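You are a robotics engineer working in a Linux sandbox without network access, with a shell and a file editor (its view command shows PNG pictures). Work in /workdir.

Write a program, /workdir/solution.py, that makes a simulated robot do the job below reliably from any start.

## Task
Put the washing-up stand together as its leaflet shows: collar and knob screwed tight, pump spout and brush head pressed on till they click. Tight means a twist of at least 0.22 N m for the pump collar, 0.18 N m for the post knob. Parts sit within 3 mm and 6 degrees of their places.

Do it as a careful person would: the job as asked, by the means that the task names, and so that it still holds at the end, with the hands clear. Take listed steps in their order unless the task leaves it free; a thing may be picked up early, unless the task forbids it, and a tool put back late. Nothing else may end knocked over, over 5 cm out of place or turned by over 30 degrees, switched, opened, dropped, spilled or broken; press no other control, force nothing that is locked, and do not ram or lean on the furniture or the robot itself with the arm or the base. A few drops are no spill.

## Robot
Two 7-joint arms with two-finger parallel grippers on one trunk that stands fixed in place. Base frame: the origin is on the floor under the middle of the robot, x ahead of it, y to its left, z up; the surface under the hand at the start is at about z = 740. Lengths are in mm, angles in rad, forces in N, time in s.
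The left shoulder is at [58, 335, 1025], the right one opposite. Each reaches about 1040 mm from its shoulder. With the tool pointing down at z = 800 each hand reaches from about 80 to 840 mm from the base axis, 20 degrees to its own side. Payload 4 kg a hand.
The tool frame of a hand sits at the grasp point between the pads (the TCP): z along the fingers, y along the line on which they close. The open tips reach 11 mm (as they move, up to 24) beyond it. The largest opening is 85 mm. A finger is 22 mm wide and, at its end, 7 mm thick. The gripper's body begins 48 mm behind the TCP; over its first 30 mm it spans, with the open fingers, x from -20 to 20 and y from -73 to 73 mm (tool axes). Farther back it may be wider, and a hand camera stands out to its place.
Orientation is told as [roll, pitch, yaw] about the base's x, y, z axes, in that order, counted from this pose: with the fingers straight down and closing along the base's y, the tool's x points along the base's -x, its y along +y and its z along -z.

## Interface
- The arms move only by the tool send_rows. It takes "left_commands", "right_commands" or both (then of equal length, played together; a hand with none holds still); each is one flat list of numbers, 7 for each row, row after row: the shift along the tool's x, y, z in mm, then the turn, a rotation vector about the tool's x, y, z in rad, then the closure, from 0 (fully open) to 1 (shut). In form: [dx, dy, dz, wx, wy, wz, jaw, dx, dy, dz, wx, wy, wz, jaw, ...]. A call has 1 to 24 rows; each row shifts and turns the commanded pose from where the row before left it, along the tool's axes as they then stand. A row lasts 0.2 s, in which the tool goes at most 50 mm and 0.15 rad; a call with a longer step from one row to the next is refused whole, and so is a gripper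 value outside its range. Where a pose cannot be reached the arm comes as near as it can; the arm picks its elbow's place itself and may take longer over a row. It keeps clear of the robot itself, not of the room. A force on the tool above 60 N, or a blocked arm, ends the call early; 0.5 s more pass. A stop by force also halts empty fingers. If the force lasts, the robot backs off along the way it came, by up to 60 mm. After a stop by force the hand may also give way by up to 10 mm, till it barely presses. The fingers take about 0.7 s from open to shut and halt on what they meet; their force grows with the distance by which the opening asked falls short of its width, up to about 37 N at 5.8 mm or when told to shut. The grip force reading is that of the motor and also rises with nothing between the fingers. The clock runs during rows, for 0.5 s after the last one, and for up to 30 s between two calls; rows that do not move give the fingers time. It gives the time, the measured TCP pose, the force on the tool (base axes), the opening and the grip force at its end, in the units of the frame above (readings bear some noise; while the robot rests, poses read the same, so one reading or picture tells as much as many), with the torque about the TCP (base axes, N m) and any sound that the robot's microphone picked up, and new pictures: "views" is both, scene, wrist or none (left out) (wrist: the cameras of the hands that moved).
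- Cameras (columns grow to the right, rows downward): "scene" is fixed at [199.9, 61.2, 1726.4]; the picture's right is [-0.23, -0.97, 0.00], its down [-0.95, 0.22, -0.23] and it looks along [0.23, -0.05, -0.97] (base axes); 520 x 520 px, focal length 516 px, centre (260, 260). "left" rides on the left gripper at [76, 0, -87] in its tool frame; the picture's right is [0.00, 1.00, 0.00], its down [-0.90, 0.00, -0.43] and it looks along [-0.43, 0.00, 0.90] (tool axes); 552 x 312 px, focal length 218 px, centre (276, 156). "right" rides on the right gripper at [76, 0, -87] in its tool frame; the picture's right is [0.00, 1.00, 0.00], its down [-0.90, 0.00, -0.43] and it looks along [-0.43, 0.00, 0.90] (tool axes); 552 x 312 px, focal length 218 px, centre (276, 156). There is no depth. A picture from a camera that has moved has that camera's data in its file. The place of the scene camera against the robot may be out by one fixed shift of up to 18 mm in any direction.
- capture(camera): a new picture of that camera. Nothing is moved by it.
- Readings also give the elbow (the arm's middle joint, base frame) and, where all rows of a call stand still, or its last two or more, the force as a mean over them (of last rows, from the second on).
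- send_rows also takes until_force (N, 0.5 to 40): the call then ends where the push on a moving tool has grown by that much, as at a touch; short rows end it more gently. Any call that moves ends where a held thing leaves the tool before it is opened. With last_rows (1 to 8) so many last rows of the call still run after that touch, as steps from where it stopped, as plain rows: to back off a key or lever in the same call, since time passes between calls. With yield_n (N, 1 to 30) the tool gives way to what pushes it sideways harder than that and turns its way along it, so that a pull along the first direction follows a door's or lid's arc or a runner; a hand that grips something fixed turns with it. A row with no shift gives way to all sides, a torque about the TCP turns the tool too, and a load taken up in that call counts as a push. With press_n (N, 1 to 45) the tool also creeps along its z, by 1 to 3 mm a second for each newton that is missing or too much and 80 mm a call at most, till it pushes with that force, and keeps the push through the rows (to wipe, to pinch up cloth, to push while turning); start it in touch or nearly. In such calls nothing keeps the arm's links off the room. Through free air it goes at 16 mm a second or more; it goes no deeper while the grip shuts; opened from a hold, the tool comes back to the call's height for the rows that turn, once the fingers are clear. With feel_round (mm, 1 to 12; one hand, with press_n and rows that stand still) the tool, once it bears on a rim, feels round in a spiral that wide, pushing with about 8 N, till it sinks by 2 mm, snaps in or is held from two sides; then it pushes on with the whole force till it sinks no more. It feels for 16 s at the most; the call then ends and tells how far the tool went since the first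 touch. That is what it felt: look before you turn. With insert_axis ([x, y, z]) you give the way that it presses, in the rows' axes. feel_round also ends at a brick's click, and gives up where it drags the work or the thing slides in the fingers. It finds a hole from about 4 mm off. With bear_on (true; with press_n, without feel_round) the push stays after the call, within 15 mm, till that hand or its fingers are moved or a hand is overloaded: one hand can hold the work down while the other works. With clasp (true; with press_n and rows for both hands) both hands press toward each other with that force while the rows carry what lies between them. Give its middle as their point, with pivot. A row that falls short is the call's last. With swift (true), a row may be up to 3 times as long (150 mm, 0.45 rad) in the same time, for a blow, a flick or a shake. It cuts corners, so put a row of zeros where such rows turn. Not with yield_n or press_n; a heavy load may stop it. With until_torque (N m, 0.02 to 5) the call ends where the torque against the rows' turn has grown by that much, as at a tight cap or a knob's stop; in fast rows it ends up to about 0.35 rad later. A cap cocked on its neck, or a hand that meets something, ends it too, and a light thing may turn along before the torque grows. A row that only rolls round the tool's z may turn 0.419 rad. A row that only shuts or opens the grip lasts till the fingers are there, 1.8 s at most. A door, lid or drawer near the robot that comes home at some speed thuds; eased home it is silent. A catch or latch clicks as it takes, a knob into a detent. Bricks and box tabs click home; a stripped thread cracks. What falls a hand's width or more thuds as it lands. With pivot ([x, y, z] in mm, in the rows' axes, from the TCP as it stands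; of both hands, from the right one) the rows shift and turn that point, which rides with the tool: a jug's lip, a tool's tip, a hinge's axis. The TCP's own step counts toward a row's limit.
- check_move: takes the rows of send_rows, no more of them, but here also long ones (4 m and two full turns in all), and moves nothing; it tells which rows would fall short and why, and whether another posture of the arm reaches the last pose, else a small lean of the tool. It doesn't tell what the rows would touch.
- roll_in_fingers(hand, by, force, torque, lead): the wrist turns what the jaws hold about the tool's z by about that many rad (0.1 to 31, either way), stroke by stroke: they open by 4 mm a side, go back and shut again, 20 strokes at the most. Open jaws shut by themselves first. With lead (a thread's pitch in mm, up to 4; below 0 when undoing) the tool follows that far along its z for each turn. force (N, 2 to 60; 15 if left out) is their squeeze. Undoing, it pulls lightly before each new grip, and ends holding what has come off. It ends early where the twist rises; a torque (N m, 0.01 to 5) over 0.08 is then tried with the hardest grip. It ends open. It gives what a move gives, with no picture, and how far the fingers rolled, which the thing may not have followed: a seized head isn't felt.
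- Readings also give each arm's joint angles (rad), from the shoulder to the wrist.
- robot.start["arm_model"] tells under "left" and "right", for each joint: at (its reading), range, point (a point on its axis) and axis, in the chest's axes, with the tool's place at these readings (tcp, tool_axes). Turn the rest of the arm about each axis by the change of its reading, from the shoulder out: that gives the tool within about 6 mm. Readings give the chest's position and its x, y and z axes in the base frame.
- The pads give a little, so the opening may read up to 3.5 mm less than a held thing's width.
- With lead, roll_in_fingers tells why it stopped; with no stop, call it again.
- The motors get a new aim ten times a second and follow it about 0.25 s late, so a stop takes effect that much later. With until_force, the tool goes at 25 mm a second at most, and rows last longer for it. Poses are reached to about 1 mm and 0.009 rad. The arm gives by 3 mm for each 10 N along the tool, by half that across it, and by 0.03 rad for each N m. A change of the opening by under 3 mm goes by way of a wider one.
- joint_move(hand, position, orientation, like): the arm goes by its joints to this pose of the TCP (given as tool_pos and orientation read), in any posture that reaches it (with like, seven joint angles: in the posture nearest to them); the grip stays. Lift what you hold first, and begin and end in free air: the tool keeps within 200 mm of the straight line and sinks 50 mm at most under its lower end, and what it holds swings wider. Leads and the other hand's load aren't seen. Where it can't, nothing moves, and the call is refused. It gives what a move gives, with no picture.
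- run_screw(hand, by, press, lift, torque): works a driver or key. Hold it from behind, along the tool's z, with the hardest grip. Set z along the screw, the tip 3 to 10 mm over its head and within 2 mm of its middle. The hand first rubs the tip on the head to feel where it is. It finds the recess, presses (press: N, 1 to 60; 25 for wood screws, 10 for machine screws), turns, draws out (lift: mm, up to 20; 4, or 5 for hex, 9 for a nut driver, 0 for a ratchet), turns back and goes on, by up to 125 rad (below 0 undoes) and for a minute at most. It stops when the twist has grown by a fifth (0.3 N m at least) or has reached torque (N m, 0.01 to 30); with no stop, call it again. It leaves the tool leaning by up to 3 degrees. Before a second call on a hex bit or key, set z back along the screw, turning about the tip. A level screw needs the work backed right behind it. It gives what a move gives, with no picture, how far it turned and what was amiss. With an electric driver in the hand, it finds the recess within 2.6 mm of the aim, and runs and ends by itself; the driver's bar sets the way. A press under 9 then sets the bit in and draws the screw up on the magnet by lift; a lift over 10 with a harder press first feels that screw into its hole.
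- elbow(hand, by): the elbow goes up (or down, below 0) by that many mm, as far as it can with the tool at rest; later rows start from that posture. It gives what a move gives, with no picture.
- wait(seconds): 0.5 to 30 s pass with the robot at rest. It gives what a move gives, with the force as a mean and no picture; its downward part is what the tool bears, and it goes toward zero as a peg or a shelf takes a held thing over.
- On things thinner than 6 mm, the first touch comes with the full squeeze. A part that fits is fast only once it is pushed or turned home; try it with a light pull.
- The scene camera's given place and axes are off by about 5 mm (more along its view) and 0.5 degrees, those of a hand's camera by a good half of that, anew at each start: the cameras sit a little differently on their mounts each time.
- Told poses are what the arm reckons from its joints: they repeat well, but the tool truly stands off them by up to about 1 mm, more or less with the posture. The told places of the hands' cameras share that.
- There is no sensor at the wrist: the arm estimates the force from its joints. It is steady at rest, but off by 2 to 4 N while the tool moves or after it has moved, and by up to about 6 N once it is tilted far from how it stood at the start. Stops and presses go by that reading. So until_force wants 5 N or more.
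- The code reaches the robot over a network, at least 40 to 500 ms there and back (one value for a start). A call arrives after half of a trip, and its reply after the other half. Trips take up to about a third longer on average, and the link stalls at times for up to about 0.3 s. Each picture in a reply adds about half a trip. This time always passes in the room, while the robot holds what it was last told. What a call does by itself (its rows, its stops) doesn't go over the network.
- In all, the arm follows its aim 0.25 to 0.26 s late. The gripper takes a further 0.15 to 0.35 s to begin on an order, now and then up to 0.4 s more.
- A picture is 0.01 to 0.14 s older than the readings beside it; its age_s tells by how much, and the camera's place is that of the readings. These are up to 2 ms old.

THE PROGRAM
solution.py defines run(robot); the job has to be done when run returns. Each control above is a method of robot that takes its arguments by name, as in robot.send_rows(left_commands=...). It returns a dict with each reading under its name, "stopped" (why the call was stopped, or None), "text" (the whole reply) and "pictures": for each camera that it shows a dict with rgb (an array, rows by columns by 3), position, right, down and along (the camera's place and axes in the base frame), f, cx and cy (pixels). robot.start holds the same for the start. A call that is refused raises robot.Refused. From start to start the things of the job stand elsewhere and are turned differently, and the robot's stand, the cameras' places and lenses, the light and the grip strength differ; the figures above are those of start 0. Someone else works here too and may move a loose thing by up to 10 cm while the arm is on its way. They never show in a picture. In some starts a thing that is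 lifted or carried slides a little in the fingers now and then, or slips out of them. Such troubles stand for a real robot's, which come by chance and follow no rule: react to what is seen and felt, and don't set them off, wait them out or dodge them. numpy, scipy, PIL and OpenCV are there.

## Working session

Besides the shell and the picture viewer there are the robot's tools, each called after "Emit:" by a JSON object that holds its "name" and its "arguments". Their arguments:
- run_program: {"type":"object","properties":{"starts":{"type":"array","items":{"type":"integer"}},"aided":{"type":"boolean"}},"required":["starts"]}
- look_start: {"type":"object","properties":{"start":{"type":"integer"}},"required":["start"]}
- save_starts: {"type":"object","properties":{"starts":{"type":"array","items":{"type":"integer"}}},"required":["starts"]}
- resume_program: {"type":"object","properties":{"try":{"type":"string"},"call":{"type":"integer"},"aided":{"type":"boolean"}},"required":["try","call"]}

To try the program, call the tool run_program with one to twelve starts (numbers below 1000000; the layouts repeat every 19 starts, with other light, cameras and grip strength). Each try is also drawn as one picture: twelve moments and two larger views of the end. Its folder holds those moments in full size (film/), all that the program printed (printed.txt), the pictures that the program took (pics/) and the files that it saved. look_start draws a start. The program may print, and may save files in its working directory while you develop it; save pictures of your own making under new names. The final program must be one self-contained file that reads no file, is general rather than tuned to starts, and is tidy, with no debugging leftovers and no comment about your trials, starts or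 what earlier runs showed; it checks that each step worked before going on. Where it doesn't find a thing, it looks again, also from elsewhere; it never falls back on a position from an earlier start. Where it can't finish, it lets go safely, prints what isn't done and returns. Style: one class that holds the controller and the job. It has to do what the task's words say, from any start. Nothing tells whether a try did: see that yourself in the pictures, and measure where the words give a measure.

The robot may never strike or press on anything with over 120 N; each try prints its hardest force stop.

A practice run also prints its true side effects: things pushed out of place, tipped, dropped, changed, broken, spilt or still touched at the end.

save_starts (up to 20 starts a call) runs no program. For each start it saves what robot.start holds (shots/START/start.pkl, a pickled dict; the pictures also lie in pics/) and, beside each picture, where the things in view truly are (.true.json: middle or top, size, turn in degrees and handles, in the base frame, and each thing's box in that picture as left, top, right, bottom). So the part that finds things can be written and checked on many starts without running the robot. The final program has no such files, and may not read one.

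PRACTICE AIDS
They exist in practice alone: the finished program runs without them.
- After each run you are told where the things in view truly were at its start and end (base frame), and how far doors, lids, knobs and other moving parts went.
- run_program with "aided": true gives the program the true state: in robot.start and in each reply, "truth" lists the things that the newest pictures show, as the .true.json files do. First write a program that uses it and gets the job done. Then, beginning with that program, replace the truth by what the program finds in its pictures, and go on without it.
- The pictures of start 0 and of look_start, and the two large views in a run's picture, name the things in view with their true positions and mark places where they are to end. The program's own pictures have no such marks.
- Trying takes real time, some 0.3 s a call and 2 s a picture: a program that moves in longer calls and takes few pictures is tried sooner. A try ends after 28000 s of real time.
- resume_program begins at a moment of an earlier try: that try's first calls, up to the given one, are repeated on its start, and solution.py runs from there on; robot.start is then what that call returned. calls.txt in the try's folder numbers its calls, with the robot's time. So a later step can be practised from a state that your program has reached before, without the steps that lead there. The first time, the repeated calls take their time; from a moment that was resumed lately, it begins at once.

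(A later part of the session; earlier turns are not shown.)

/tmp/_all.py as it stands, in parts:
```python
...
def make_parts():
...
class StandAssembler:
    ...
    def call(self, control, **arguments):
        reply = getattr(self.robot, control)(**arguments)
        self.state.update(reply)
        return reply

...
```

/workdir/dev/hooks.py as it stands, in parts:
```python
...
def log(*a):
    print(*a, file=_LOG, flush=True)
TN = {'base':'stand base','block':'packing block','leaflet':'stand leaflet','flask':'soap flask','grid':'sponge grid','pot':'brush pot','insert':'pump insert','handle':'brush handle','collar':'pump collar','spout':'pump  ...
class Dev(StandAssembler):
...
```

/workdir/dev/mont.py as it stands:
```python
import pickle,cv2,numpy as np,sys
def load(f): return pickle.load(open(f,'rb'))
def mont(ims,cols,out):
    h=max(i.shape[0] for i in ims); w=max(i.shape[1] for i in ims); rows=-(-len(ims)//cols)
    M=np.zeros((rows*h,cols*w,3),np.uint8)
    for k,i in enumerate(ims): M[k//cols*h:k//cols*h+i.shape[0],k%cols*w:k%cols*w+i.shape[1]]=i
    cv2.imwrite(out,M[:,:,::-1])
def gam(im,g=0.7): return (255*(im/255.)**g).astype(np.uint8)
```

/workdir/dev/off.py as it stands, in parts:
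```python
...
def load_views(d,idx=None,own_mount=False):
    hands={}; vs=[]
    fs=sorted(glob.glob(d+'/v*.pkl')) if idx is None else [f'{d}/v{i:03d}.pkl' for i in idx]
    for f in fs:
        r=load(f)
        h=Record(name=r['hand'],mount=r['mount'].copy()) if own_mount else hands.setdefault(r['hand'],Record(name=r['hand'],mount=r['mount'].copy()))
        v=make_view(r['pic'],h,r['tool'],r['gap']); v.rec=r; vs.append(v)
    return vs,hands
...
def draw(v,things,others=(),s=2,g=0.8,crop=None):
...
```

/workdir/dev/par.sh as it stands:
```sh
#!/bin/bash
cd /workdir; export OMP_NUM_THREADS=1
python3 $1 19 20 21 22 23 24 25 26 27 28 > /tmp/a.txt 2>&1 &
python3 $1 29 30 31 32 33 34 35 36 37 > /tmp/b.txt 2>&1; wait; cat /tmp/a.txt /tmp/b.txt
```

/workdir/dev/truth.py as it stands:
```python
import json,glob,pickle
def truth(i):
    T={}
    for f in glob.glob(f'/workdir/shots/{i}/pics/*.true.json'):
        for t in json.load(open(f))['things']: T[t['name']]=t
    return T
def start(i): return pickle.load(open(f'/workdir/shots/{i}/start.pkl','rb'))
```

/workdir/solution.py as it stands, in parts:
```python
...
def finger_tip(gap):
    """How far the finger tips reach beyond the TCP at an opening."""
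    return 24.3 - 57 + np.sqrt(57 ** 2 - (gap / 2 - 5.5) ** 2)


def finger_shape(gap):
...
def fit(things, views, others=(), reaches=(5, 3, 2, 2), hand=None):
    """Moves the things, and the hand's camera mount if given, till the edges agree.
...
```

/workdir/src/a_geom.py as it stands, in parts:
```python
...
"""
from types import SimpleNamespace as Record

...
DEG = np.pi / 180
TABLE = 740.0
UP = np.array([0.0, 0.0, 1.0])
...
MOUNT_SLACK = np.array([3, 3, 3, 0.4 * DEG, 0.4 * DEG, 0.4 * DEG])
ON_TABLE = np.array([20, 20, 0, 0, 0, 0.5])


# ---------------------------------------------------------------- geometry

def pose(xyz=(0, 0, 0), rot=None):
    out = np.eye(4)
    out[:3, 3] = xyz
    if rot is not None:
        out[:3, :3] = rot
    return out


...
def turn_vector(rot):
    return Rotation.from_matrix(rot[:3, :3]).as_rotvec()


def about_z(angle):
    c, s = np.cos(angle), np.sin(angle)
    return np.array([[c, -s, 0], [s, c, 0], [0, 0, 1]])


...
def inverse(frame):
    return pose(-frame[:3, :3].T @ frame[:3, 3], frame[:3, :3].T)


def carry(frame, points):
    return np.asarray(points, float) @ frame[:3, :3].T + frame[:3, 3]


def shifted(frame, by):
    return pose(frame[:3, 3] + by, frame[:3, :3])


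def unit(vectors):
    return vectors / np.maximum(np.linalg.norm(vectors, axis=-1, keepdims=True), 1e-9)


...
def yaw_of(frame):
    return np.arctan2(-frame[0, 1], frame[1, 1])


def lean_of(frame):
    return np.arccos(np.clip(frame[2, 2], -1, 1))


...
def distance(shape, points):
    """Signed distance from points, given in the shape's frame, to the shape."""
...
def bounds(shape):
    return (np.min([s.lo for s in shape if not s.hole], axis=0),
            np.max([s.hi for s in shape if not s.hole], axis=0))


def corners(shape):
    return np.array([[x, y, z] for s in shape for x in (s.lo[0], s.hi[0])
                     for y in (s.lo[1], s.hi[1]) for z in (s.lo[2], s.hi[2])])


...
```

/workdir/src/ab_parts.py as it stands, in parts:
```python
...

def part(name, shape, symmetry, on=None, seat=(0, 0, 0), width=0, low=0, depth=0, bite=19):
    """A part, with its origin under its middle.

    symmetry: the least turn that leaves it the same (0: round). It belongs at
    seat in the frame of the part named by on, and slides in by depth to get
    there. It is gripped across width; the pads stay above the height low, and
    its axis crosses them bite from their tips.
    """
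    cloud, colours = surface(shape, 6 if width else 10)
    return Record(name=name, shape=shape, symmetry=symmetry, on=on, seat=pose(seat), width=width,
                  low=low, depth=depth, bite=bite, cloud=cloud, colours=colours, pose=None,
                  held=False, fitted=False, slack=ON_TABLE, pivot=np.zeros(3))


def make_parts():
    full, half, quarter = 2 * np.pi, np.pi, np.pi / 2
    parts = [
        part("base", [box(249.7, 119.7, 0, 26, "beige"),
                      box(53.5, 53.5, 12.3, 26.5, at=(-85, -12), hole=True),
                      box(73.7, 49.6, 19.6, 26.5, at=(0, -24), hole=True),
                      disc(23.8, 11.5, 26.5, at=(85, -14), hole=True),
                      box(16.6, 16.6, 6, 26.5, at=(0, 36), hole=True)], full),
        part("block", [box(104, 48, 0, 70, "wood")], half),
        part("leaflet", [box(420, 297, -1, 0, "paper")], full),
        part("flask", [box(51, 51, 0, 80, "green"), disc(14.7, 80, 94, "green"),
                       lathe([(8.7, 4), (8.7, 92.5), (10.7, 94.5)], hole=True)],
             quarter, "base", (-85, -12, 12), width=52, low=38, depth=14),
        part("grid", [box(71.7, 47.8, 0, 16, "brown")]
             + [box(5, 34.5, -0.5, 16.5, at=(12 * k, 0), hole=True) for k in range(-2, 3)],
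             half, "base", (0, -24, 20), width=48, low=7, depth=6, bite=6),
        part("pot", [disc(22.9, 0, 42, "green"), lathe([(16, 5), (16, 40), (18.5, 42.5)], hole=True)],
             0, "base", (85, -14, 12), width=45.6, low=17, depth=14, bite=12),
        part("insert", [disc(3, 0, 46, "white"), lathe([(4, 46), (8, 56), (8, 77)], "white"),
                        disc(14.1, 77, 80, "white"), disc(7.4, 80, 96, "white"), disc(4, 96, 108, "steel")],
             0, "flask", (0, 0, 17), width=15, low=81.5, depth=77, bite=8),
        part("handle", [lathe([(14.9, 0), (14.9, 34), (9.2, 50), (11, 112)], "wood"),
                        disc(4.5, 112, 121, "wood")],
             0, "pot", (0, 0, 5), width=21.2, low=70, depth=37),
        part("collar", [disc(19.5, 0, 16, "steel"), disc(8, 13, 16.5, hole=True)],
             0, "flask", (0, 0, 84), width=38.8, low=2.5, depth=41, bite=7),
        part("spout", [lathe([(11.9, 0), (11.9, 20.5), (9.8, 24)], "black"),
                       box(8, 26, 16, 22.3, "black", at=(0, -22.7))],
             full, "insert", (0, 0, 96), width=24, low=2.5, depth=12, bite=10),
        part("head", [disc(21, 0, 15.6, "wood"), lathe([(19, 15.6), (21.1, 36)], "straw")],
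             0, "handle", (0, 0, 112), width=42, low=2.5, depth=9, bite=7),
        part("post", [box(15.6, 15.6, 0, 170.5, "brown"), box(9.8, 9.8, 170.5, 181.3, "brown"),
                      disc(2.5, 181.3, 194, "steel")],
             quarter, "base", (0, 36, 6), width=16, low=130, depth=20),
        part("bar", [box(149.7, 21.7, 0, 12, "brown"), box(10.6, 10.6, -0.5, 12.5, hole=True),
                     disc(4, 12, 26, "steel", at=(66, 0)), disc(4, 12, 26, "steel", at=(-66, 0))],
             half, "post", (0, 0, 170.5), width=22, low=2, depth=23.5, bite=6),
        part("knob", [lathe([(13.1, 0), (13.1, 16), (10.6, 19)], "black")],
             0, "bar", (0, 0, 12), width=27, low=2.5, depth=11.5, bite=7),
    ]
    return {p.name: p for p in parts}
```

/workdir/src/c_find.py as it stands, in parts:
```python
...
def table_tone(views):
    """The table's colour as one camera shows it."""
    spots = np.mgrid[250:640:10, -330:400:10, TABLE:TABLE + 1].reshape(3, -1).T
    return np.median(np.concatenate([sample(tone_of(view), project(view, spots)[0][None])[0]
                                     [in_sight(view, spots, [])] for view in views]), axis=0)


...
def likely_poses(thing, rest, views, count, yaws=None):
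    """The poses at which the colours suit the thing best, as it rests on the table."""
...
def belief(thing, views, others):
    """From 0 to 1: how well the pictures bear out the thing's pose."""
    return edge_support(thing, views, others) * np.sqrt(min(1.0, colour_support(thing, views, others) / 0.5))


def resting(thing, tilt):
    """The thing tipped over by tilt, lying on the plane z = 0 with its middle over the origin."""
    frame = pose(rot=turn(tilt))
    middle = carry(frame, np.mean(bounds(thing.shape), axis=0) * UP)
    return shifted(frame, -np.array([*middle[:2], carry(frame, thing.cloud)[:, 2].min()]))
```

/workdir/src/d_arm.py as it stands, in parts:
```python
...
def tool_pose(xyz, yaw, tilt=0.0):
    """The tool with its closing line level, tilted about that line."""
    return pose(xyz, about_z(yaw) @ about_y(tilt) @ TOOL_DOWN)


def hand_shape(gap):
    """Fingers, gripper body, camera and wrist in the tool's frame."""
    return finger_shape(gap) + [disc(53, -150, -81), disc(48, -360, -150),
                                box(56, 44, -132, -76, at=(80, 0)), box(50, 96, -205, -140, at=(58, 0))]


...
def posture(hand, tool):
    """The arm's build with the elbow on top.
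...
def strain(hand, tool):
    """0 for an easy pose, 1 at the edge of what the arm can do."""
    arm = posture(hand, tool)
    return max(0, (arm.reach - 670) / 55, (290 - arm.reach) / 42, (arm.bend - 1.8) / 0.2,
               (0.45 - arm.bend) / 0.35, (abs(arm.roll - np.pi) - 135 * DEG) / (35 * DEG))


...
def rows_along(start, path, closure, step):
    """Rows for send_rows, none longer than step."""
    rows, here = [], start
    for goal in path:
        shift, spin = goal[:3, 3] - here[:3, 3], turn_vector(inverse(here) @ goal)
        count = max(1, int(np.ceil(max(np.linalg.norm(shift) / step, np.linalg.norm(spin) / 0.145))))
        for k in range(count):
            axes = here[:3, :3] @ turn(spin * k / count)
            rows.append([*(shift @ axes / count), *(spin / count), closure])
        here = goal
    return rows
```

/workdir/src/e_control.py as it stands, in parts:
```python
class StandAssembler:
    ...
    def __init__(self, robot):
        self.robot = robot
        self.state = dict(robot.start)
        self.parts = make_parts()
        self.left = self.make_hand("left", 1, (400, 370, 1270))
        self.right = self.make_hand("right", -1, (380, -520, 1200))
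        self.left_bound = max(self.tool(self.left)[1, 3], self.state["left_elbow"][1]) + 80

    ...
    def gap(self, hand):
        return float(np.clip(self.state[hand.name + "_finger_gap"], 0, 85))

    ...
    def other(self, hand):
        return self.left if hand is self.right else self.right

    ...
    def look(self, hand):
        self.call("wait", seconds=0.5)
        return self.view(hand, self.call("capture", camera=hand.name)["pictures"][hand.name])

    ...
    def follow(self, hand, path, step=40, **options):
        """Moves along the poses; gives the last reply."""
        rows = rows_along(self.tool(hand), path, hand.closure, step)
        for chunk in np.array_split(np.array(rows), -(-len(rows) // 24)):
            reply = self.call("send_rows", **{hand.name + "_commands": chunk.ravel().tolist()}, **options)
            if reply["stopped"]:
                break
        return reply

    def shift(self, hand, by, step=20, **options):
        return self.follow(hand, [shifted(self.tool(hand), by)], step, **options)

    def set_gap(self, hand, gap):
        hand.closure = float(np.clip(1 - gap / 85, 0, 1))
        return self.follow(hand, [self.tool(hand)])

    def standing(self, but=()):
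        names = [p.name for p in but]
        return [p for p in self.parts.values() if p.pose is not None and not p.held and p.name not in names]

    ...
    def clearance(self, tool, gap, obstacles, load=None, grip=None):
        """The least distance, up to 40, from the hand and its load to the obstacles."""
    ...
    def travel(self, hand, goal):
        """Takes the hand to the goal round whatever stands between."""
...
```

```bash
cd /workdir
cat > src/f_job.py <<'E'

    # ------------------------------------------------------------- finding

    def sweep(self, hand, aside=0):
        """Pictures of the hand's half of the table from above everything on it."""
        views = []
        for x, y, yaw in ((430, 170, 270), (430, 170, 90), (400, 300, 180), (590, 300, 180),
                          (590, 90, 180), (400, 90, 180)):
            place = (x - aside, 40 + hand.side * (y + aside), TABLE + 305)
            self.travel(hand, tool_pose(place, hand.side * yaw * DEG))
            views.append(self.look(hand))
        return views

    def survey(self):
        """Finds everything, and learns from it how the cameras sit on the hands."""
        hands = (self.left, self.right)
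        own = [[self.view(hand, self.robot.start["pictures"][hand.name])] for hand in hands]
        for aside in (0, 60):
            for hand, views in zip(hands, own):
                views += self.sweep(hand, aside)
                hand.table_tone = table_tone(views)
            for thing in self.parts.values():
                thing.pose = None
            for least in (0.2, BELIEF):
                if self.search(self.base, own[0] + own[1], least):
                    for hand, views in zip(hands, own):
                        hand.mount = hand.told_mount
                        fit([self.base], views, hand=hand)
            missing = [name for name in SEARCH_ORDER if not self.search(self.parts[name], own[0] + own[1])]
            if self.base.pose is not None and not set(missing) & set(STEPS):
                break
            own = [[], []]
        if self.base.pose is None:
            raise RuntimeError("the base is not to be seen")
        for hand, views in zip(hands, own):
            hand.mount = hand.told_mount
            fit([p for p in self.standing() if p.name != "leaflet"], views, hand=hand)
        places = np.array([p.pose[:2, 3] for p in self.standing()])
        self.left_bound = max(self.left_bound, places[:, 1].max() + 75)
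        self.front_bound = places[:, 0].min()

    def guesses(self, thing, views):
        """Batches of poses to try, the likeliest kind first."""
        block = self.parts["block"]
        if thing.name in PACKED and block.pose is not None:
            yield [block.pose @ pose((side * 28, 0, PACKED[thing.name])) for side in (-1, 1)]
        for tilt in thing.rests:
            yaws = np.arange(-130, -50, 3) * DEG if thing.name == "leaflet" else None
            yield likely_poses(thing, resting(thing, tilt), views, 5, yaws)

    def search(self, thing, views, least=BELIEF):
        """Seeks the thing anywhere in the pictures; tells whether it is there."""
        others, best, trial = self.standing([thing]), (least, None), copy(thing)
        for batch in self.guesses(thing, views):
            for trial.pose in batch:
                if not any(overlap(trial, other) for other in others
                           if not (other.name == "block" and thing.name in PACKED)):
                    fit([trial], views, others, (5, 3, 2) if thing.width else (9, 5, 3, 2))
                    best = max(best, (belief(trial, views, others), trial.pose), key=lambda pair: pair[0])
            if best[0] > BELIEF + 0.15:
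                break
        if best[1] is not None:
            thing.pose = best[1]
        return best[1] is not None

    def clear_above(self, hand, tool, margin=15):
        """The pose, raised till the hand and its load are clear; None if that is out of reach."""
        load = hand.load
        obstacles = self.obstacles(hand)
        while strain(hand, tool) < 1:
            if self.clearance(tool, self.gap(hand), obstacles, load, load.pose if load else None) >= margin:
                return tool
            tool = shifted(tool, 10 * UP)
        return None

    def calibrate(self, hand):
        """Refines the camera's place on the hand from close views of the base, taken from all round."""
        views = []
        for along, swivel in ((-1, -1.9), (1, -1.3), (0, 0), (-1, 1.3), (1, 1.9)):
            spot = carry(self.base.pose, (30 * along, 0, 90))
            heading = posture(hand, tool_pose(spot, 0)).heading
            tool = self.clear_above(hand, tool_pose(spot, heading + np.pi + swivel))
            if tool is not None:
                self.travel(hand, tool)
                views.append(self.look(hand))
        fit([self.base], views, self.standing(), (3, 2, 2), hand)
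        return views
E
cat > src/g_grasp.py <<'E'

    # ------------------------------------------------------------ planning

    def home_of(self, thing):
        return self.parts[thing.on].pose @ thing.seat

    def burden(self, hand, tool, gap, rise, obstacles):
        """How awkward it is to work at a pose and to come down to it; inf if it can't be done."""
        effort = max(strain(hand, tool), strain(hand, shifted(tool, rise * UP)))
        if effort >= 1 or abs(tool[2, 1]) > 0.1 or tool[2, 2] > -0.6:
            return np.inf
        room = min(self.clearance(shifted(tool, share * rise * UP), gap, obstacles) for share in (0, 0.5, 1))
        if room < 0.5 or carry(tool, corners(finger_shape(gap)))[:, 2].min() < TABLE + 1.5:
            return np.inf
        return 4 * effort ** 2 + 30 / (room + 2) + 0.25 * (posture(hand, tool).roll - np.pi) ** 2

    def plan(self, thing, goal, symmetry):
        """The best hand and grip to bring the thing to the goal, turned by any multiple of symmetry."""
        obstacles = {hand.name: self.obstacles(hand, [thing]) for hand in (self.left, self.right)}
        known, best = {}, Record(cost=np.inf)

        def burden(hand, tool, gap, rise):
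            key = (hand.name, *tool.round(2).ravel())
            if key not in known:
                known[key] = self.burden(hand, tool, gap, rise, obstacles[hand.name])
            return known[key]

        for hand, tilt, spin in product((self.left, self.right), thing.tilts, thing.spins):
            grasp = grasp_of(thing, spin, tilt)
            start = thing.pose @ grasp
            cost = burden(hand, start, thing.width + OPEN_TO_TAKE, self.rise(thing)) + 4 * abs(tilt)
            if cost >= best.cost:
                continue
            for angle in np.arange(0, 2 * np.pi - 0.01, symmetry or ROUND_STEP):
                end = goal @ pose(rot=about_z(angle)) @ grasp
                total = (cost + burden(hand, end, thing.width + OPEN_TO_LEAVE, thing.depth + HOVER)
                         + 0.1 * abs(posture(hand, start).roll - posture(hand, end).roll))
                if total < best.cost:
                    best = Record(cost=total, hand=hand, grasp=grasp, turn=pose(rot=about_z(angle)))
        return best if best.cost < np.inf else None

    def rise(self, thing):
        """How far the thing is lifted to get it free."""
        packed = thing.name in PACKED and lean_of(thing.pose) < 0.5
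        return 20 + (70 - PACKED[thing.name] if packed else 0)

    # -------------------------------------------------------------- taking

    def settle(self, hand, goal):
        """Works off what the arm lacks of the pose."""
        for _ in range(4):
            miss = inverse(self.tool(hand)) @ goal
            if np.linalg.norm(miss[:3, 3]) < 0.4 and np.linalg.norm(turn_vector(miss)) < 0.0025:
                break
            self.follow(hand, [goal], 20)

    def study(self, hand, hover):
        """Two pictures of what lies under the pose: one from straight above it, one from the pose."""
        views = []
        ahead, across = unit(hover[:3, 0] * [1, 1, 0]), hover[:3, 1]
        for offset in (-65 * ahead + 32 * across, -65 * ahead - 32 * across, 40 * across, -40 * across):
            tool = self.clear_above(hand, shifted(hover, offset), 10)
            if tool is not None and tool[2, 3] < hover[2, 3] + 45:
                self.travel(hand, tool)
                views.append(self.look(hand))
                break
        self.travel(hand, hover)
        return views + [self.look(hand)]

    def measure(self, thing, views):
        """Refines the pose from close pictures; tells whether the thing is still there."""
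        trial, others = copy(thing), self.standing([thing])
        trial.slack = CLOSE_BY * [1, 1, 1, 1, 1, bool(thing.symmetry or lean_of(thing.pose) > 0.5)]
        others += [view.hand.load for view in views[:1] if view.hand.load]
        fit([trial], views, others, (6, 4, 2, 2))
        if belief(trial, views[-1:], others) < BELIEF > belief(trial, views, others):
            return False
        thing.pose = trial.pose
        return True

    def take(self, thing, hand, grasp):
        """Grips the thing and lifts it; tells whether that worked."""
        self.set_gap(hand, min(85, thing.width + OPEN_TO_TAKE))
        top = carry(inverse(grasp), thing.cloud)[:, 2].min()
        back = pose((0, 0, top - finger_tip(thing.width) - HOVER))
        if not self.measure(thing, self.study(hand, thing.pose @ grasp @ back)):
            return False
        tool = thing.pose @ grasp
        if self.follow(hand, [tool @ back, tool], 5, until_force=8)["stopped"]:
            self.follow(hand, [tool @ back], 10)
            return False
        self.settle(hand, tool)
        self.set_gap(hand, 0)
        view = self.look(hand)
        if abs(self.gap(hand) - thing.width) > 4 or not self.measure(thing, [view]):
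            self.set_gap(hand, min(85, thing.width + OPEN_TO_TAKE))
            self.follow(hand, [tool @ back], 10)
            return False
        thing.pose, thing.held, hand.load = inverse(view.tool) @ thing.pose, True, thing
        self.shift(hand, self.rise(thing) * UP, 10)
        return True

    def release(self, hand):
        """Opens the fingers and draws them off the load."""
        thing, tool = hand.load, self.tool(hand)
        top = carry(thing.pose, thing.cloud)[:, 2].min()
        self.set_gap(hand, thing.width + OPEN_TO_LEAVE)
        thing.pose, thing.held, hand.load = tool @ thing.pose, False, None
        self.follow(hand, [tool @ pose((0, 0, top - finger_tip(thing.width) - HOVER))], 12)
E
python3 - <<'E'
p='/workdir/src/a_geom.py'; s=open(p).read()
s=s.replace("from types import","from copy import copy\nfrom itertools import product\nfrom types import")
s=s.replace("ON_TABLE = np.array([20, 20, 0, 0, 0, 0.5])\n","""ON_TABLE = np.array([20, 20, 0, 0, 0, 0.5])
CLOSE_BY = np.array([10, 10, 0.4, 0, 0, 0.2])

STEPS = ("flask", "grid", "pot", "insert", "handle", "collar", "spout", "head", "post", "bar", "knob")
SEARCH_ORDER = ("block", "leaflet", "post", "flask", "handle", "pot", "head", "grid", "bar", "spout",
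                "knob", "insert", "collar")
PACKED = {"insert": 4, "post": 30}  # how high these stand in the packing block
BELIEF = 0.4  # the least at which a thing counts as seen
ROUND_STEP = 15 * DEG
OPEN_TO_TAKE, OPEN_TO_LEAVE = 24, 14
HOVER = 22
""")
open(p,'w').write(s)
p='/workdir/src/ab_parts.py'; s=open(p).read()
s=s.replace("depth=0, bite=19):","depth=0, bite=19,\n         spins=None, tilts=(0,), rests=((0, 0),)):")
s=s.replace("held=False, fitted=False,","spins=np.arange(0, 2 * np.pi - 0.01, symmetry or ROUND_STEP) if spins is None else np.radians(spins),\n                  tilts=np.radians(tilts), rests=np.radians([(*r, 0) for r in rests]),\n                  held=False, fitted=False,")
s=s.replace('"paper")], full),','"paper")], full, rests=[(63, 0)]),')
s=s.replace("depth=77, bite=8)","depth=77, bite=8, tilts=slants, rests=[(0, 82)])")
s=s.replace("low=130, depth=20)","low=130, depth=20, tilts=slants, rests=[(0, 90)])")
s=s.replace("depth=12, bite=10)","depth=12, bite=10, spins=(90, 270))")
s=s.replace("width=48, low=7,","width=48, low=8,")
s=s.replace("    parts = [\n","    slants = (0, -10, 10, -20, 20, -30, 30, -42, 42)\n    parts = [\n")
open(p,'w').write(s)
p='/workdir/src/c_find.py'; s=open(p).read()
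s+='''

def overlap(thing, other):
    return np.mean(distance(other.shape, carry(inverse(other.pose) @ thing.pose, thing.cloud)) < -1) > 0.1
'''
open(p,'w').write(s)
p='/workdir/src/d_arm.py'; s=open(p).read()
s=s.replace('''def hand_shape(gap):''','''def grasp_of(thing, spin, tilt):
    """The tool's pose in the thing's frame."""
    height = thing.low + thing.bite * np.cos(tilt) + 11 * abs(np.sin(tilt))
    return tool_pose(height * UP, spin, tilt) @ pose((0, 0, thing.bite - finger_tip(thing.width)))


def hand_shape(gap):''')
open(p,'w').write(s)
p='/workdir/src/e_control.py'; s=open(p).read()
s=s.replace('''        self.left = self''','''        self.base = self.parts["base"]
        self.left = self''',1)
open(p,'w').write(s)
E
cat >> dev/hooks.py <<'E'
    def search(s, thing, views, *a):
        r = super().search(thing, views, *a)
        log('search', thing.name, r, *([round(belief(thing, views, s.standing()), 2), s.vs(thing)] if r else [])); return r
    def measure(s, thing, views, *a, **k):
        p0 = thing.pose; r = super().measure(thing, views, *a, **k)
        log('measure', thing.name, r, [v.index for v in views], 'moved', thing.pose[:3, 3] - p0[:3, 3], 'belief', [round(float(belief(thing, [v], s.standing() + [p for p in s.parts.values() if p.held])), 2) for v in views], s.vs(thing)); return r
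    def vs(s, p):
        t = s.T.get(TN[p.name]); c = carry(p.pose, np.mean(bounds(p.shape), 0))
        return f"at {c} yaw {yaw_of(p.pose) / DEG:.1f} lean {lean_of(p.pose) / DEG:.1f}" + (f" | true {t['centre']} {t['yaw']} {t['tilt']}" if t else '')
    def checkpoint(s, name):
        hs = {h.name: {k: (v.name if k == 'load' and v else v) for k, v in vars(h).items()} for h in (s.left, s.right)}
        ps = {n: {k: v for k, v in vars(p).items() if k in ('pose', 'held', 'fitted', 'seen', 'gripped')} for n, p in s.parts.items()}
        pickle.dump(dict(hands=hs, parts=ps, T=s.T, misc={k: v for k, v in vars(s).items() if k in ('left_bound', 'front_bound', 'ncall', 'nview')}), open(f'cp_{name}.pkl', 'wb'))
        log('== checkpoint', name, 'call', s.ncall, 't', s.state['time_s'])
    def restore(s, blob):
        import base64
        d = pickle.loads(base64.b64decode(blob)); vars(s).update(d['misc']); s.T = {**d['T'], **s.T}
        for n, v in d['parts'].items(): vars(s.parts[n]).update(v)
        for h in (s.left, s.right):
            vars(h).update(d['hands'][h.name]); h.load = s.parts[h.load] if h.load else None
def begin(robot):
    if STATE:
        r = robot.wait(seconds=0.5); st = pickle.loads(__import__('base64').b64decode(START))
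        for k, v in {**st, **{k: v for k, v in r.items() if k != 'pictures'}}.items(): robot.start[k] = v
    s = Dev(robot)
    if STATE: s.restore(STATE); s.ncall += 1
    return s
E
cat > dev/build.sh <<'E'
#!/bin/bash
# build.sh [devfile [checkpoint.pkl]]
cd /workdir
if [ -n "$1" ]; then
python3 - "$2" > /tmp/state.py <<'P'
import sys,base64,pickle
f=sys.argv[1]
if f:
    st=pickle.load(open('/workdir/shots/0/start.pkl','rb'))
    st={'arm_model':st['arm_model'],'pictures':{k:{a:b for a,b in v.items() if a!='rgb'} for k,v in st['pictures'].items()}}
    print('STATE =',base64.b64encode(open(f,'rb').read())); print('START =',base64.b64encode(pickle.dumps(st)))
    print('resume at call',pickle.load(open(f,'rb'))['misc']['ncall'],file=sys.stderr)
else: print('STATE = None')
P
cat $(LC_ALL=C ls src/*.py) dev/hooks.py /tmp/state.py $1 > solution.py; else cat $(LC_ALL=C ls src/*.py) > solution.py; fi
python3 -m py_compile solution.py && wc -l solution.py
E
cat > dev/x_a.py <<'E'
def put(s, thing, hand, turn_):
    parent = s.parts[thing.on]
    aim = lambda up: shifted(s.home_of(thing) @ turn_, up * UP) @ inverse(thing.pose)
    views = s.study(hand, aim(thing.depth + HOVER))
    s.measure(parent, views)
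    s.follow(hand, [aim(thing.depth + 3)], 10); s.settle(hand, aim(thing.depth + 3))
    r = s.follow(hand, [aim(thing.depth - 4)], 1, until_force=6)
    if not r['stopped']:
        if thing.depth > 8: r = s.follow(hand, [aim(3)], 3, until_force=6)
        if not r['stopped']: r = s.follow(hand, [aim(-4)], 1, until_force=6)
    log('height left', (s.tool(hand) @ thing.pose)[2, 3] - s.home_of(thing)[2, 3])
def run(robot):
    s = begin(robot)
    try:
        s.survey(); s.checkpoint('survey')
        for h in (s.right, s.left):
            m = h.mount; s.calibrate(h); d = inverse(m) @ h.mount
            log('calib', h.name, m[:3, 3], h.mount[:3, 3], turn_vector(d) / DEG, s.vs(s.base))
        s.checkpoint('calib')
        for n in STEPS[:5]:
            p = s.parts[n]; t0 = time.time(); pl = s.plan(p, s.home_of(p), p.symmetry)
            log('plan', n, pl.hand.name, pl.cost, time.time() - t0)
            assert s.take(p, pl.hand, pl.grasp)
            log('grip', (p.pose @ pl.grasp)[:3, 3], turn_vector(p.pose @ pl.grasp) / DEG)
            put(s, p, pl.hand, pl.turn); s.release(pl.hand)
            p.pose[2, 3] = s.home_of(p)[2, 3]; s.measure(p, [s.look(pl.hand)]); s.checkpoint(n)
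    except Exception: log(traceback.format_exc()); print('EXC')
E
dev/build.sh dev/x_a.py
```

```text
1089 solution.py
```

Emit:
{"name": "run_program", "arguments": {"starts": [19], "aided": true}}

```text
start 19: the program ran to its end; ended at 244 s after 119 calls; force stops 0; side effects: none; picture: runs/013_start19/film.png
truly, at the start (base frame, mm): stand base middle [516.0, 54.0, 753.0], turned -90.0 degrees; soap flask middle [506.0, 309.0, 787.0], turned 169.0 degrees; pump insert middle [516.0, -165.0, 798.0], turned -91.0 degrees; sponge grid middle [385.0, 175.0, 748.0], turned -154.0 degrees; brush pot middle [626.0, -131.0, 761.0], turned 124.0 degrees; brush handle middle [644.0, -211.0, 801.0], turned -10.0 degrees; square post middle [515.0, -221.0, 867.0], turned -91.0 degrees; cloth bar middle [411.0, -69.0, 753.0], turned -97.0 degrees; pump collar middle [622.0, 328.0, 748.0], turned -6.0 degrees; pump spout middle [391.0, 299.0, 752.0], turned 85.0 degrees; brush head middle [337.0, -44.0, 758.0], turned 32.0 degrees; post knob middle [661.0, -44.0, 749.0], turned -98.0 degrees; packing block middle [516.0, -193.0, 775.0], turned -91.0 degrees; link piece middle [645.0, -295.0, 747.0], turned -90.0 degrees
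truly, at the end (base frame, mm): stand base middle [516.0, 54.0, 753.0], turned -90.0 degrees; soap flask middle [504.0, 139.0, 799.0], turned 180.0 degrees; pump insert middle [516.0, -165.0, 798.0], turned -91.0 degrees; sponge grid middle [385.0, 175.0, 748.0], turned -154.0 degrees; brush pot middle [626.0, -131.0, 761.0], turned 124.0 degrees; brush handle middle [644.0, -211.0, 801.0], turned -10.0 degrees; square post middle [515.0, -221.0, 867.0], turned -91.0 degrees; cloth bar middle [411.0, -69.0, 753.0], turned -97.0 degrees; pump collar middle [622.0, 328.0, 748.0], turned -6.0 degrees; pump spout middle [391.0, 299.0, 752.0], turned 85.0 degrees; brush head middle [337.0, -44.0, 758.0], turned 32.0 degrees; post knob middle [661.0, -44.0, 749.0], turned -98.0 degrees
EXC
```

```bash
cd /workdir; grep -v '^  ' runs/013_start19/log.txt | cut -c1-200
```

```text
search base True 0.63 at [514.75  52.58 753.  ] yaw -89.7 lean 0.0 | true [516.0, 54.0, 753.0] -90.0 0
search base True 0.89 at [516.16  53.53 753.  ] yaw -89.7 lean 0.0 | true [516.0, 54.0, 753.0] -90.0 0
search block True 0.89 at [ 515.65 -193.08  775.  ] yaw 88.5 lean 0.0 | true [516.0, -193.0, 775.0] -91.0 0
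search leaflet True 0.88 at [803.69 120.09 872.54] yaw -87.3 lean 63.0 | true [829.0, 121.0, 873.0] -87.0 0
search post True 0.77 at [ 515.12 -221.1   867.  ] yaw 88.3 lean 0.0 | true [515.0, -221.0, 867.0] -91.0 0
search flask True 0.75 at [505.38 309.24 787.  ] yaw 79.6 lean 0.0 | true [506.0, 309.0, 787.0] 169.0 0
search handle True 0.83 at [ 644.49 -211.56  800.5 ] yaw 3.7 lean 0.0 | true [644.0, -211.0, 801.0] -10.0 0
search pot True 0.67 at [ 626.63 -131.43  761.  ] yaw -3.5 lean 0.0 | true [626.0, -131.0, 761.0] 124.0 0
search head True 0.84 at [337.28 -43.79 758.  ] yaw -6.4 lean 0.0 | true [337.0, -44.0, 758.0] 32.0 0
search grid True 0.94 at [384.77 175.34 748.  ] yaw 25.9 lean 0.0 | true [385.0, 175.0, 748.0] -154.0 0
search bar True 0.91 at [410.89 -69.79 753.  ] yaw 83.0 lean 0.0 | true [411.0, -69.0, 753.0] -97.0 0
search spout True 0.78 at [389.68 299.27 752.  ] yaw 84.5 lean 0.0 | true [391.0, 299.0, 752.0] 85.0 0
search knob True 0.74 at [661.38 -44.21 749.5 ] yaw -18.2 lean 0.0 | true [661.0, -44.0, 749.0] -98.0 0
search insert True 0.77 at [ 516.21 -165.31  798.  ] yaw 88.4 lean 0.0 | true [516.0, -165.0, 798.0] -91.0 0
search collar True 0.83 at [622.16 328.46 748.  ] yaw 2.6 lean 0.0 | true [622.0, 328.0, 748.0] -6.0 0
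== checkpoint survey call 42 t 89.2
calib right [ 72.86  -2.4  -84.28] [ 73.6   -2.06 -83.94] [-0.14 -0.08 -0.06] at [516.3  53.5 753. ] yaw -89.7 lean 0.0 | true [516.0, 54.0, 753.0] -90.0 0
calib left [ 73.04  -0.65 -86.42] [ 73.34  -0.39 -86.08] [-0.02 -0.02  0.18] at [516.35  53.72 753.  ] yaw -89.8 lean 0.0 | true [516.0, 54.0, 753.0] -90.0 0
== checkpoint calib call 80 t 189.3
plan flask left 1.8380080858039674 0.01836252212524414
measure flask True [24, 25] moved [ 0.09  1.84 -0.65] belief [0.75, 0.71] at [505.43 308.54 786.35] yaw 79.2 lean 0.0 | true [506.0, 309.0, 787.0] 169.0 0
measure flask True [26] moved [-1.01  0.27 -0.09] belief [0.62] at [504.42 308.81 786.26] yaw 79.6 lean 0.0 | true [506.0, 308.0, 787.0] 169.0 0
grip [-1.59  0.09  0.96] [-0.    0.11 -0.42]
measure base True [27, 28] moved [-0.45 -0.58  0.11] belief [0.88, 0.9] at [515.89  53.14 753.11] yaw -89.9 lean 0.0 | true [516.0, 54.0, 753.0] -90.0 0
height left 11.053334452966055
measure flask True [29] moved [ 1.56  0.64 -0.14] belief [0.73] at [504.47 138.64 798.97] yaw 87.9 lean 0.1 | true [504.0, 139.0, 799.0] 180.0 0
== checkpoint flask call 112 t 234.2
plan grid right 5.597940826597629 0.03192543983459473
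Traceback (most recent call last):
RuntimeError: the left hand does not get there
```

```bash
cd /workdir && sed -n '/checkpoint calib/,$p' runs/013_start19/log.txt | cut -c1-330 | sed 's/send_rows//; s/_commands//'
```

```text
== checkpoint calib call 80 t 189.3
plan flask left 1.8380080858039674 0.01836252212524414
  #81 191.4  left {'left': 1} [516.0, 23.3, 830.1] [0.004, -0.004, -1.841] F [-0.5, 0.4, 1.4] gap 76.4 el 163.9
  #82 195.7  left {'left': 18} [435.6, 286.1, 877.2] [0.0, 0.0, 2.972] F [-0.7, 0.3, 1.1] gap 76.4 el 359.9
  view 24 left
  #85 199.2  left {'left': 6} [505.3, 306.9, 876.4] [0.0, -0.002, 2.979] F [0.5, 1.1, 0.8] gap 76.4 el 371.0
  view 25 left
measure flask True [24, 25] moved [ 0.09  1.84 -0.65] belief [0.75, 0.71] at [505.43 308.54 786.35] yaw 79.2 lean 0.0 | true [506.0, 309.0, 787.0] 169.0 0
  #88 205.0  left {'left': 17, 'until_force': 8} [505.7, 308.8, 796.6] [0.0, -0.002, 2.953] F [-0.4, 0.3, 2.2] gap 76.4 el 370.1
  #89 206.0  left {'left': 1} [506.0, 308.2, 798.6] [0.0, -0.002, 2.953] F [0.4, 0.6, 1.6] gap 76.4 el 370.1
  #90 207.0  left {'left': 1} [504.7, 308.2, 797.3] [0.0, -0.002, 2.953] F [0.2, 0.8, 1.8] gap 76.4 el 370.1
  #91 207.9  left {'left': 1} [505.4, 309.3, 797.5] [-0.001, 0.009, 2.953] F [0.3, 0.9, 1.2] gap 76.4 el 370.0
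  #92 208.8  left {'left': 1} [505.5, 308.5, 798.3] [0.0, -0.002, 2.951] F [0.8, -0.6, 1.2] gap 76.4 el 369.9
  #93 211.0  left {'left': 1} [506.0, 308.6, 798.7] [0.0, -0.002, 2.953] F [1.3, 0.4, 1.4] gap 52.1 el 370.1
  view 26 left
measure flask True [26] moved [-1.01  0.27 -0.09] belief [0.62] at [504.42 308.81 786.26] yaw 79.6 lean 0.0 | true [506.0, 308.0, 787.0] 169.0 0
  #96 213.7  left {'left': 2} [505.7, 308.6, 818.9] [-0.002, -0.002, 2.953] F [-0.2, 1.3, -1.3] gap 52.1 el 370.1
grip [-1.59  0.09  0.96] [-0.    0.11 -0.42]
  #97 216.9  left {'left': 12} [441.2, 106.9, 847.2] [0.007, -0.007, 3.136] F [-0.1, 1.0, -1.6] gap 52.1 el 257.9
  view 27 left
  #100 220.4  left {'left': 6} [505.3, 139.6, 847.8] [-0.003, 0.005, -3.14] F [0.4, 1.8, -0.7] gap 52.1 el 272.1
  view 28 left
measure base True [27, 28] moved [-0.45 -0.58  0.11] belief [0.88, 0.9] at [515.89  53.14 753.11] yaw -89.9 lean 0.0 | true [516.0, 54.0, 753.0] -90.0 0
  #103 223.3  left {'left': 2} [505.5, 138.1, 828.0] [-0.005, -0.005, 3.135] F [0.9, 0.3, -1.1] gap 52.1 el 267.0
  #104 224.3  left {'left': 1} [505.4, 137.9, 828.9] [0.004, 0.0, 3.134] F [-0.6, 1.2, -2.9] gap 52.1 el 269.0
  #105 225.2  left {'left': 1} [506.3, 138.7, 828.0] [0.002, 0.0, 3.134] F [0.2, -0.3, -2.3] gap 52.1 el 268.9
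  #106 226.1  left {'left': 1} [504.8, 138.0, 828.4] [-0.005, -0.007, 3.135] F [1.1, 1.0, -1.4] gap 52.1 el 267.0
  #107 227.0  left {'left': 1} [506.2, 138.2, 829.2] [0.003, 0.0, 3.135] F [0.6, 0.3, -2.1] gap 52.1 el 269.0
  #108 229.6  left {'left': 8, 'until_force': 6} [504.5, 138.1, 822.6] [0.002, -0.002, 3.135] F [0.3, 1.2, -1.2] gap 52.1 el 268.2 stopped in row 8 (left hand): the force on the tool changed by as much as was asked; the commanded pose now lies on the row's line, as far along as the tool got
height left 11.053334452966055
  #109 230.9  left {'left': 1} [504.7, 138.0, 822.9] [0.002, 0.0, 3.135] F [-0.3, 0.9, 1.2] gap 66.4 el 268.1
  #110 233.1  left {'left': 7} [505.0, 138.2, 899.8] [0.002, 0.0, 3.136] F [0.9, 0.3, 2.3] gap 66.4 el 281.1
  view 29 left
measure flask True [29] moved [ 1.56  0.64 -0.14] belief [0.73] at [504.47 138.64 798.97] yaw 87.9 lean 0.1 | true [504.0, 139.0, 799.0] 180.0 0
== checkpoint flask call 112 t 234.2
plan grid right 5.597940826597629 0.03192543983459473
  #113 236.0  right {'right': 1} [382.0, -519.5, 1200.6] [0.002, -0.005, -3.136] F [1.3, -1.0, 0.1] gap 72.5 el -350.1
  #114 239.1  left {'left': 22} [505.0, 137.2, 1227.2] [0.002, -0.002, 3.135] F [-0.3, 1.0, 2.2] gap 66.4 el 256.9 left hand out of reach, approached as far as the arm can: row 9 (row 9: joint 6 at its end (1 is at the shoulder); short by 18.0 mm and 0.0 rad)
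  #115 240.1  left {'left': 2} [505.1, 137.7, 1231.0] [0.009, 0.003, 3.135] F [0.3, 0.6, 1.5] gap 66.4 el 257.9 left hand out of reach, approached as far as the arm can: row 1 (row 1: joint 6 at its end (1 is at the shoulder); short by 12.0 mm and 0.0 rad)
  #116 241.1  left {'left': 14} [504.2, 137.6, 1232.7] [0.012, 0.012, 3.136] F [-0.6, 0.0, 1.1] gap 66.4 el 259.1 left hand out of reach, approached as far as the arm can: row 1 (row 1: joint 6 at its end (1 is at the shoulder); short by 12.0 mm and 0.0 rad)
  #117 242.0  left {'left': 2} [503.7, 138.2, 1235.8] [0.011, 0.012, 3.136] F [0.1, 0.5, 0.8] gap 66.4 el 258.9 left hand out of reach, approached as far as the arm can: row 1 (row 1: joint 6 at its end (1 is at the shoulder); short by 12.0 mm and 0.0 rad)
  #118 243.0  left {'left': 14} [503.3, 138.5, 1238.9] [0.012, 0.024, 3.135] F [0.4, 0.4, 1.0] gap 66.4 el 259.2 left hand out of reach, approached as far as the arm can: row 1 (row 1: joint 6 at its end (1 is at the shoulder); short by 12.0 mm and 0.0 rad)
  #119 243.9  left {'left': 2} [502.8, 139.3, 1241.1] [0.019, 0.03, 3.136] F [0.7, 0.9, 0.0] gap 66.4 el 262.1 left hand out of reach, approached as far as the arm can: row 1 (row 1: joint 6 at its end (1 is at the shoulder); short by 12.0 mm and 0.0 rad)
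Traceback (most recent call last):
  File "solution.py", line 1085, in run
    assert s.take(p, pl.hand, pl.grasp)
           ~~~~~~^^^^^^^^^^^^^^^^^^^^^^
  File "solution.py", line 983, in take
    if not self.measure(thing, self.study(hand, thing.pose @ grasp @ back)):
                               ~~~~~~~~~~^^^^^^^^^^^^^^^^^^^^^^^^^^^^^^^^^
  File "solution.py", line 961, in study
    self.travel(hand, tool)
    ~~~~~~~~~~~^^^^^^^^^^^^
  File "solution.py", line 787, in travel
    self.park(self.other(hand))
    ~~~~~~~~~^^^^^^^^^^^^^^^^^^
  File "solution.py", line 810, in park
    self.travel(hand, hand.rest)
    ~~~~~~~~~~~^^^^^^^^^^^^^^^^^
  File "solution.py", line 800, in travel
    raise RuntimeError(f"the {hand.name} hand does not get there")
RuntimeError: the left hand does not get there
```

```bash
cd /workdir && cat > dev/x_b.py <<'E'
def run(robot):
    s = begin(robot); h = s.left; t0 = s.tool(h)
    def show(tag):
        d = inverse(t0) @ s.tool(h); log('@', tag, d[:3, 3].round(1), (turn_vector(d) * 1000).round(0))
    def row(x, y, z, n=1): s.call('send_rows', left_commands=[x, y, z, 0, 0, 0, h.closure] * n)
    for k in range(2): s.call('wait', seconds=0.5); show('wait')
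    for k in range(3): row(0, 0, 0); show('zero')
    for k in range(7): row(.2, 0, 0); show(f'x+ {.2*k+.2:.1f}')
    for k in range(2): s.call('wait', seconds=0.5); show('wait')
    for k in range(7): row(-.2, 0, 0); show(f'x- {1.2-.2*k:.1f}')
    for k in range(3):
        row(0, 0, 1, 4); show('down'); s.call('wait', seconds=0.5); show('wait'); row(0, 0, -1, 4); show('up')
    for k in range(6): row(0, 0, 1); show('z1')
E
dev/build.sh dev/x_b.py runs/013_start19/cp_flask.pkl
cat > dev/show.py <<'E'
exec(open('/workdir/dev/off.py').read())
# show.py run idx,idx,... [scale] [cols] [crop]
d=glob.glob('/workdir/runs/'+sys.argv[1]+'*')[0]; idx=eval('['+sys.argv[2]+']'); sc=int(sys.argv[3]) if len(sys.argv)>3 else 1
cols=int(sys.argv[4]) if len(sys.argv)>4 else 3; crop=eval(sys.argv[5]) if len(sys.argv)>5 else None
vs,_=load_views(d,idx,True); P=make_parts(); ims=[]
for v in vs:
    for n,(po,held,_) in v.rec['parts'].items(): P[n].pose=po; P[n].held=held
    ps=[p for p in P.values() if p.pose is not None]
    ims.append(draw(v,[] if os.environ.get('RAW') else ps,ps,sc,crop=crop))
mont(ims,cols,'/workdir/pics/m.png')
E
python3 dev/show.py 013 24,25,26,27,28,29 2 3 "(140,0,410,290)"
```

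```text
1076 solution.pyresume at call 112
```

View /workdir/pics/m.png

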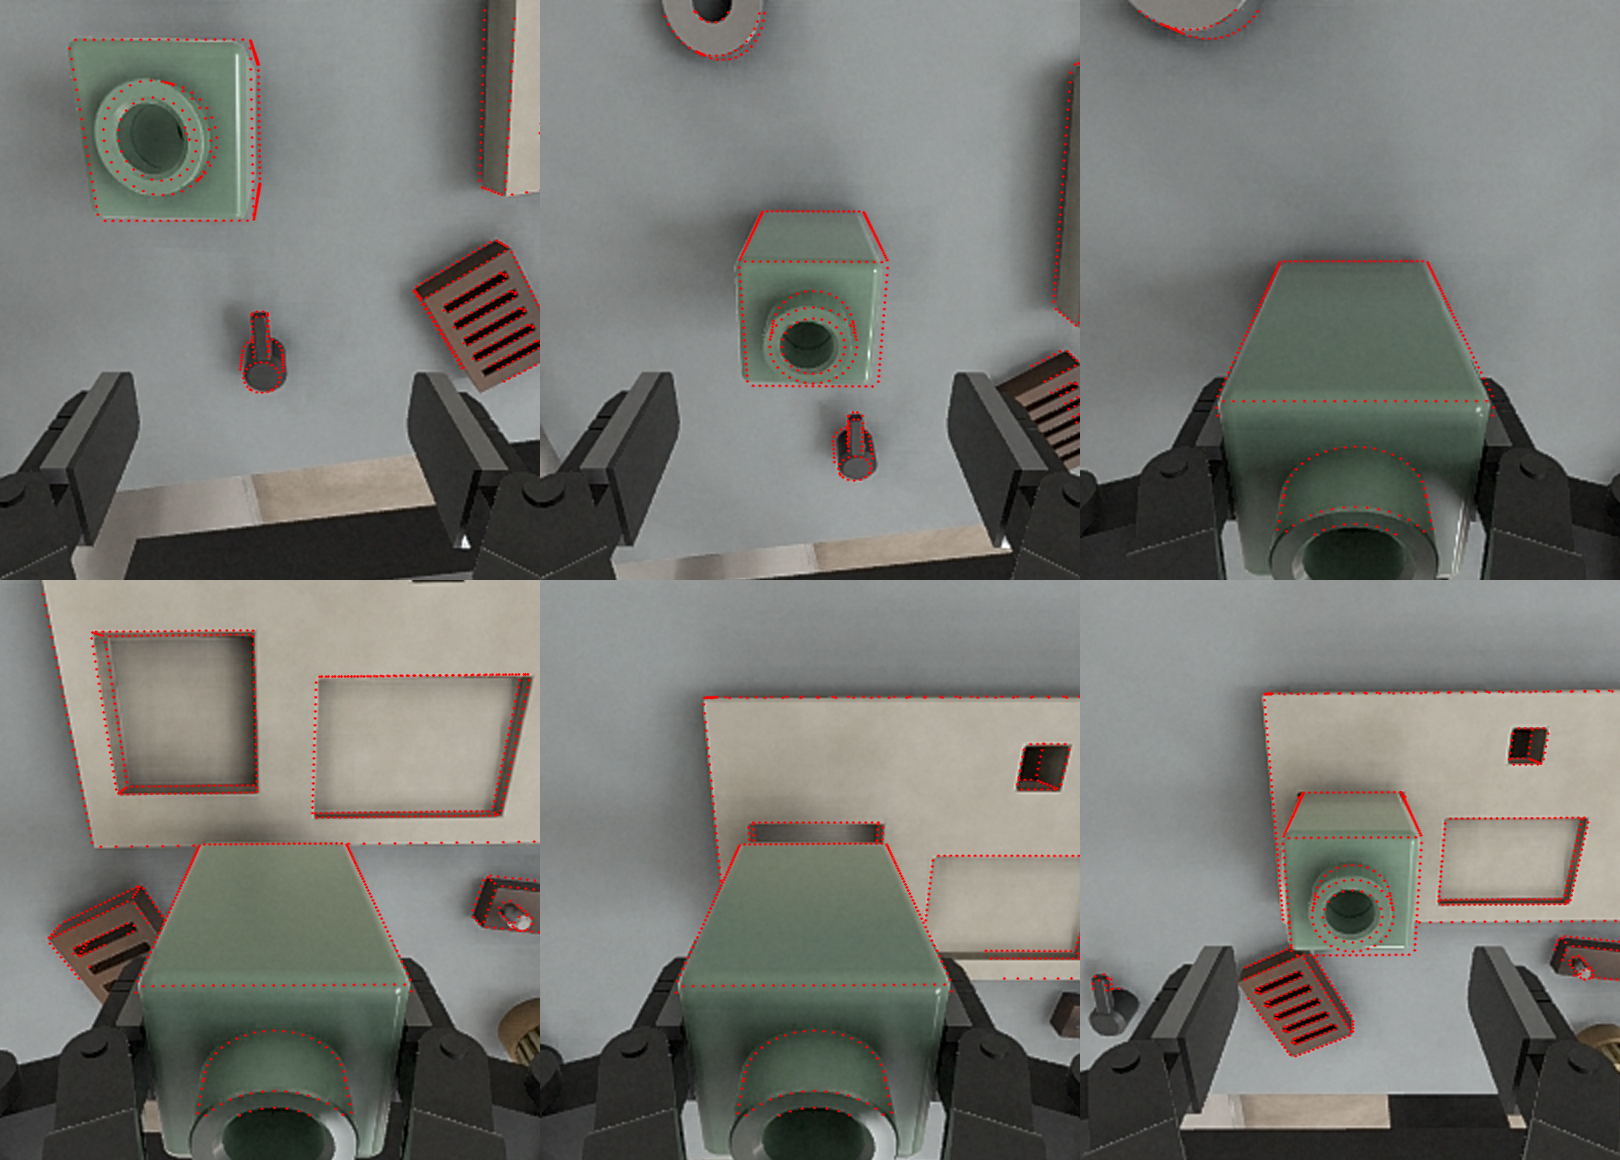

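Emit:
{"name": "resume_program", "arguments": {"try": "013_start19", "call": 112, "aided": true}}

```text
start 19: the program ran to its end; ended at 275 s after 37 calls; force stops 0; side effects: none; picture: runs/014_start19/film.png
truly, at the start (base frame, mm): stand base middle [516.0, 54.0, 753.0], turned -90.0 degrees; soap flask middle [506.0, 309.0, 787.0], turned 169.0 degrees; pump insert middle [516.0, -165.0, 798.0], turned -91.0 degrees; sponge grid middle [385.0, 175.0, 748.0], turned -154.0 degrees; brush pot middle [626.0, -131.0, 761.0], turned 124.0 degrees; brush handle middle [644.0, -211.0, 801.0], turned -10.0 degrees; square post middle [515.0, -221.0, 867.0], turned -91.0 degrees; cloth bar middle [411.0, -69.0, 753.0], turned -97.0 degrees; pump collar middle [622.0, 328.0, 748.0], turned -6.0 degrees; pump spout middle [391.0, 299.0, 752.0], turned 85.0 degrees; brush head middle [337.0, -44.0, 758.0], turned 32.0 degrees; post knob middle [661.0, -44.0, 749.0], turned -98.0 degrees; packing block middle [516.0, -193.0, 775.0], turned -91.0 degrees; link piece middle [645.0, -295.0, 747.0], turned -90.0 degrees
truly, at the end (base frame, mm): stand base middle [516.0, 54.0, 753.0], turned -90.0 degrees; soap flask middle [504.0, 139.0, 799.0], turned 180.0 degrees; pump insert middle [516.0, -165.0, 798.0], turned -91.0 degrees; sponge grid middle [385.0, 175.0, 748.0], turned -154.0 degrees; brush pot middle [626.0, -131.0, 761.0], turned 124.0 degrees; brush handle middle [644.0, -211.0, 801.0], turned -10.0 degrees; square post middle [515.0, -221.0, 867.0], turned -91.0 degrees; cloth bar middle [411.0, -69.0, 753.0], turned -97.0 degrees; pump collar middle [622.0, 328.0, 748.0], turned -6.0 degrees; pump spout middle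 [391.0, 299.0, 752.0], turned 85.0 degrees; brush head middle [337.0, -44.0, 758.0], turned 32.0 degrees; post knob middle [661.0, -44.0, 749.0], turned -98.0 degrees; stand leaflet middle [829.0, 121.0, 873.0], turned -87.0 degrees; packing block middle [516.0, -193.0, 775.0], turned -91.0 degrees
```

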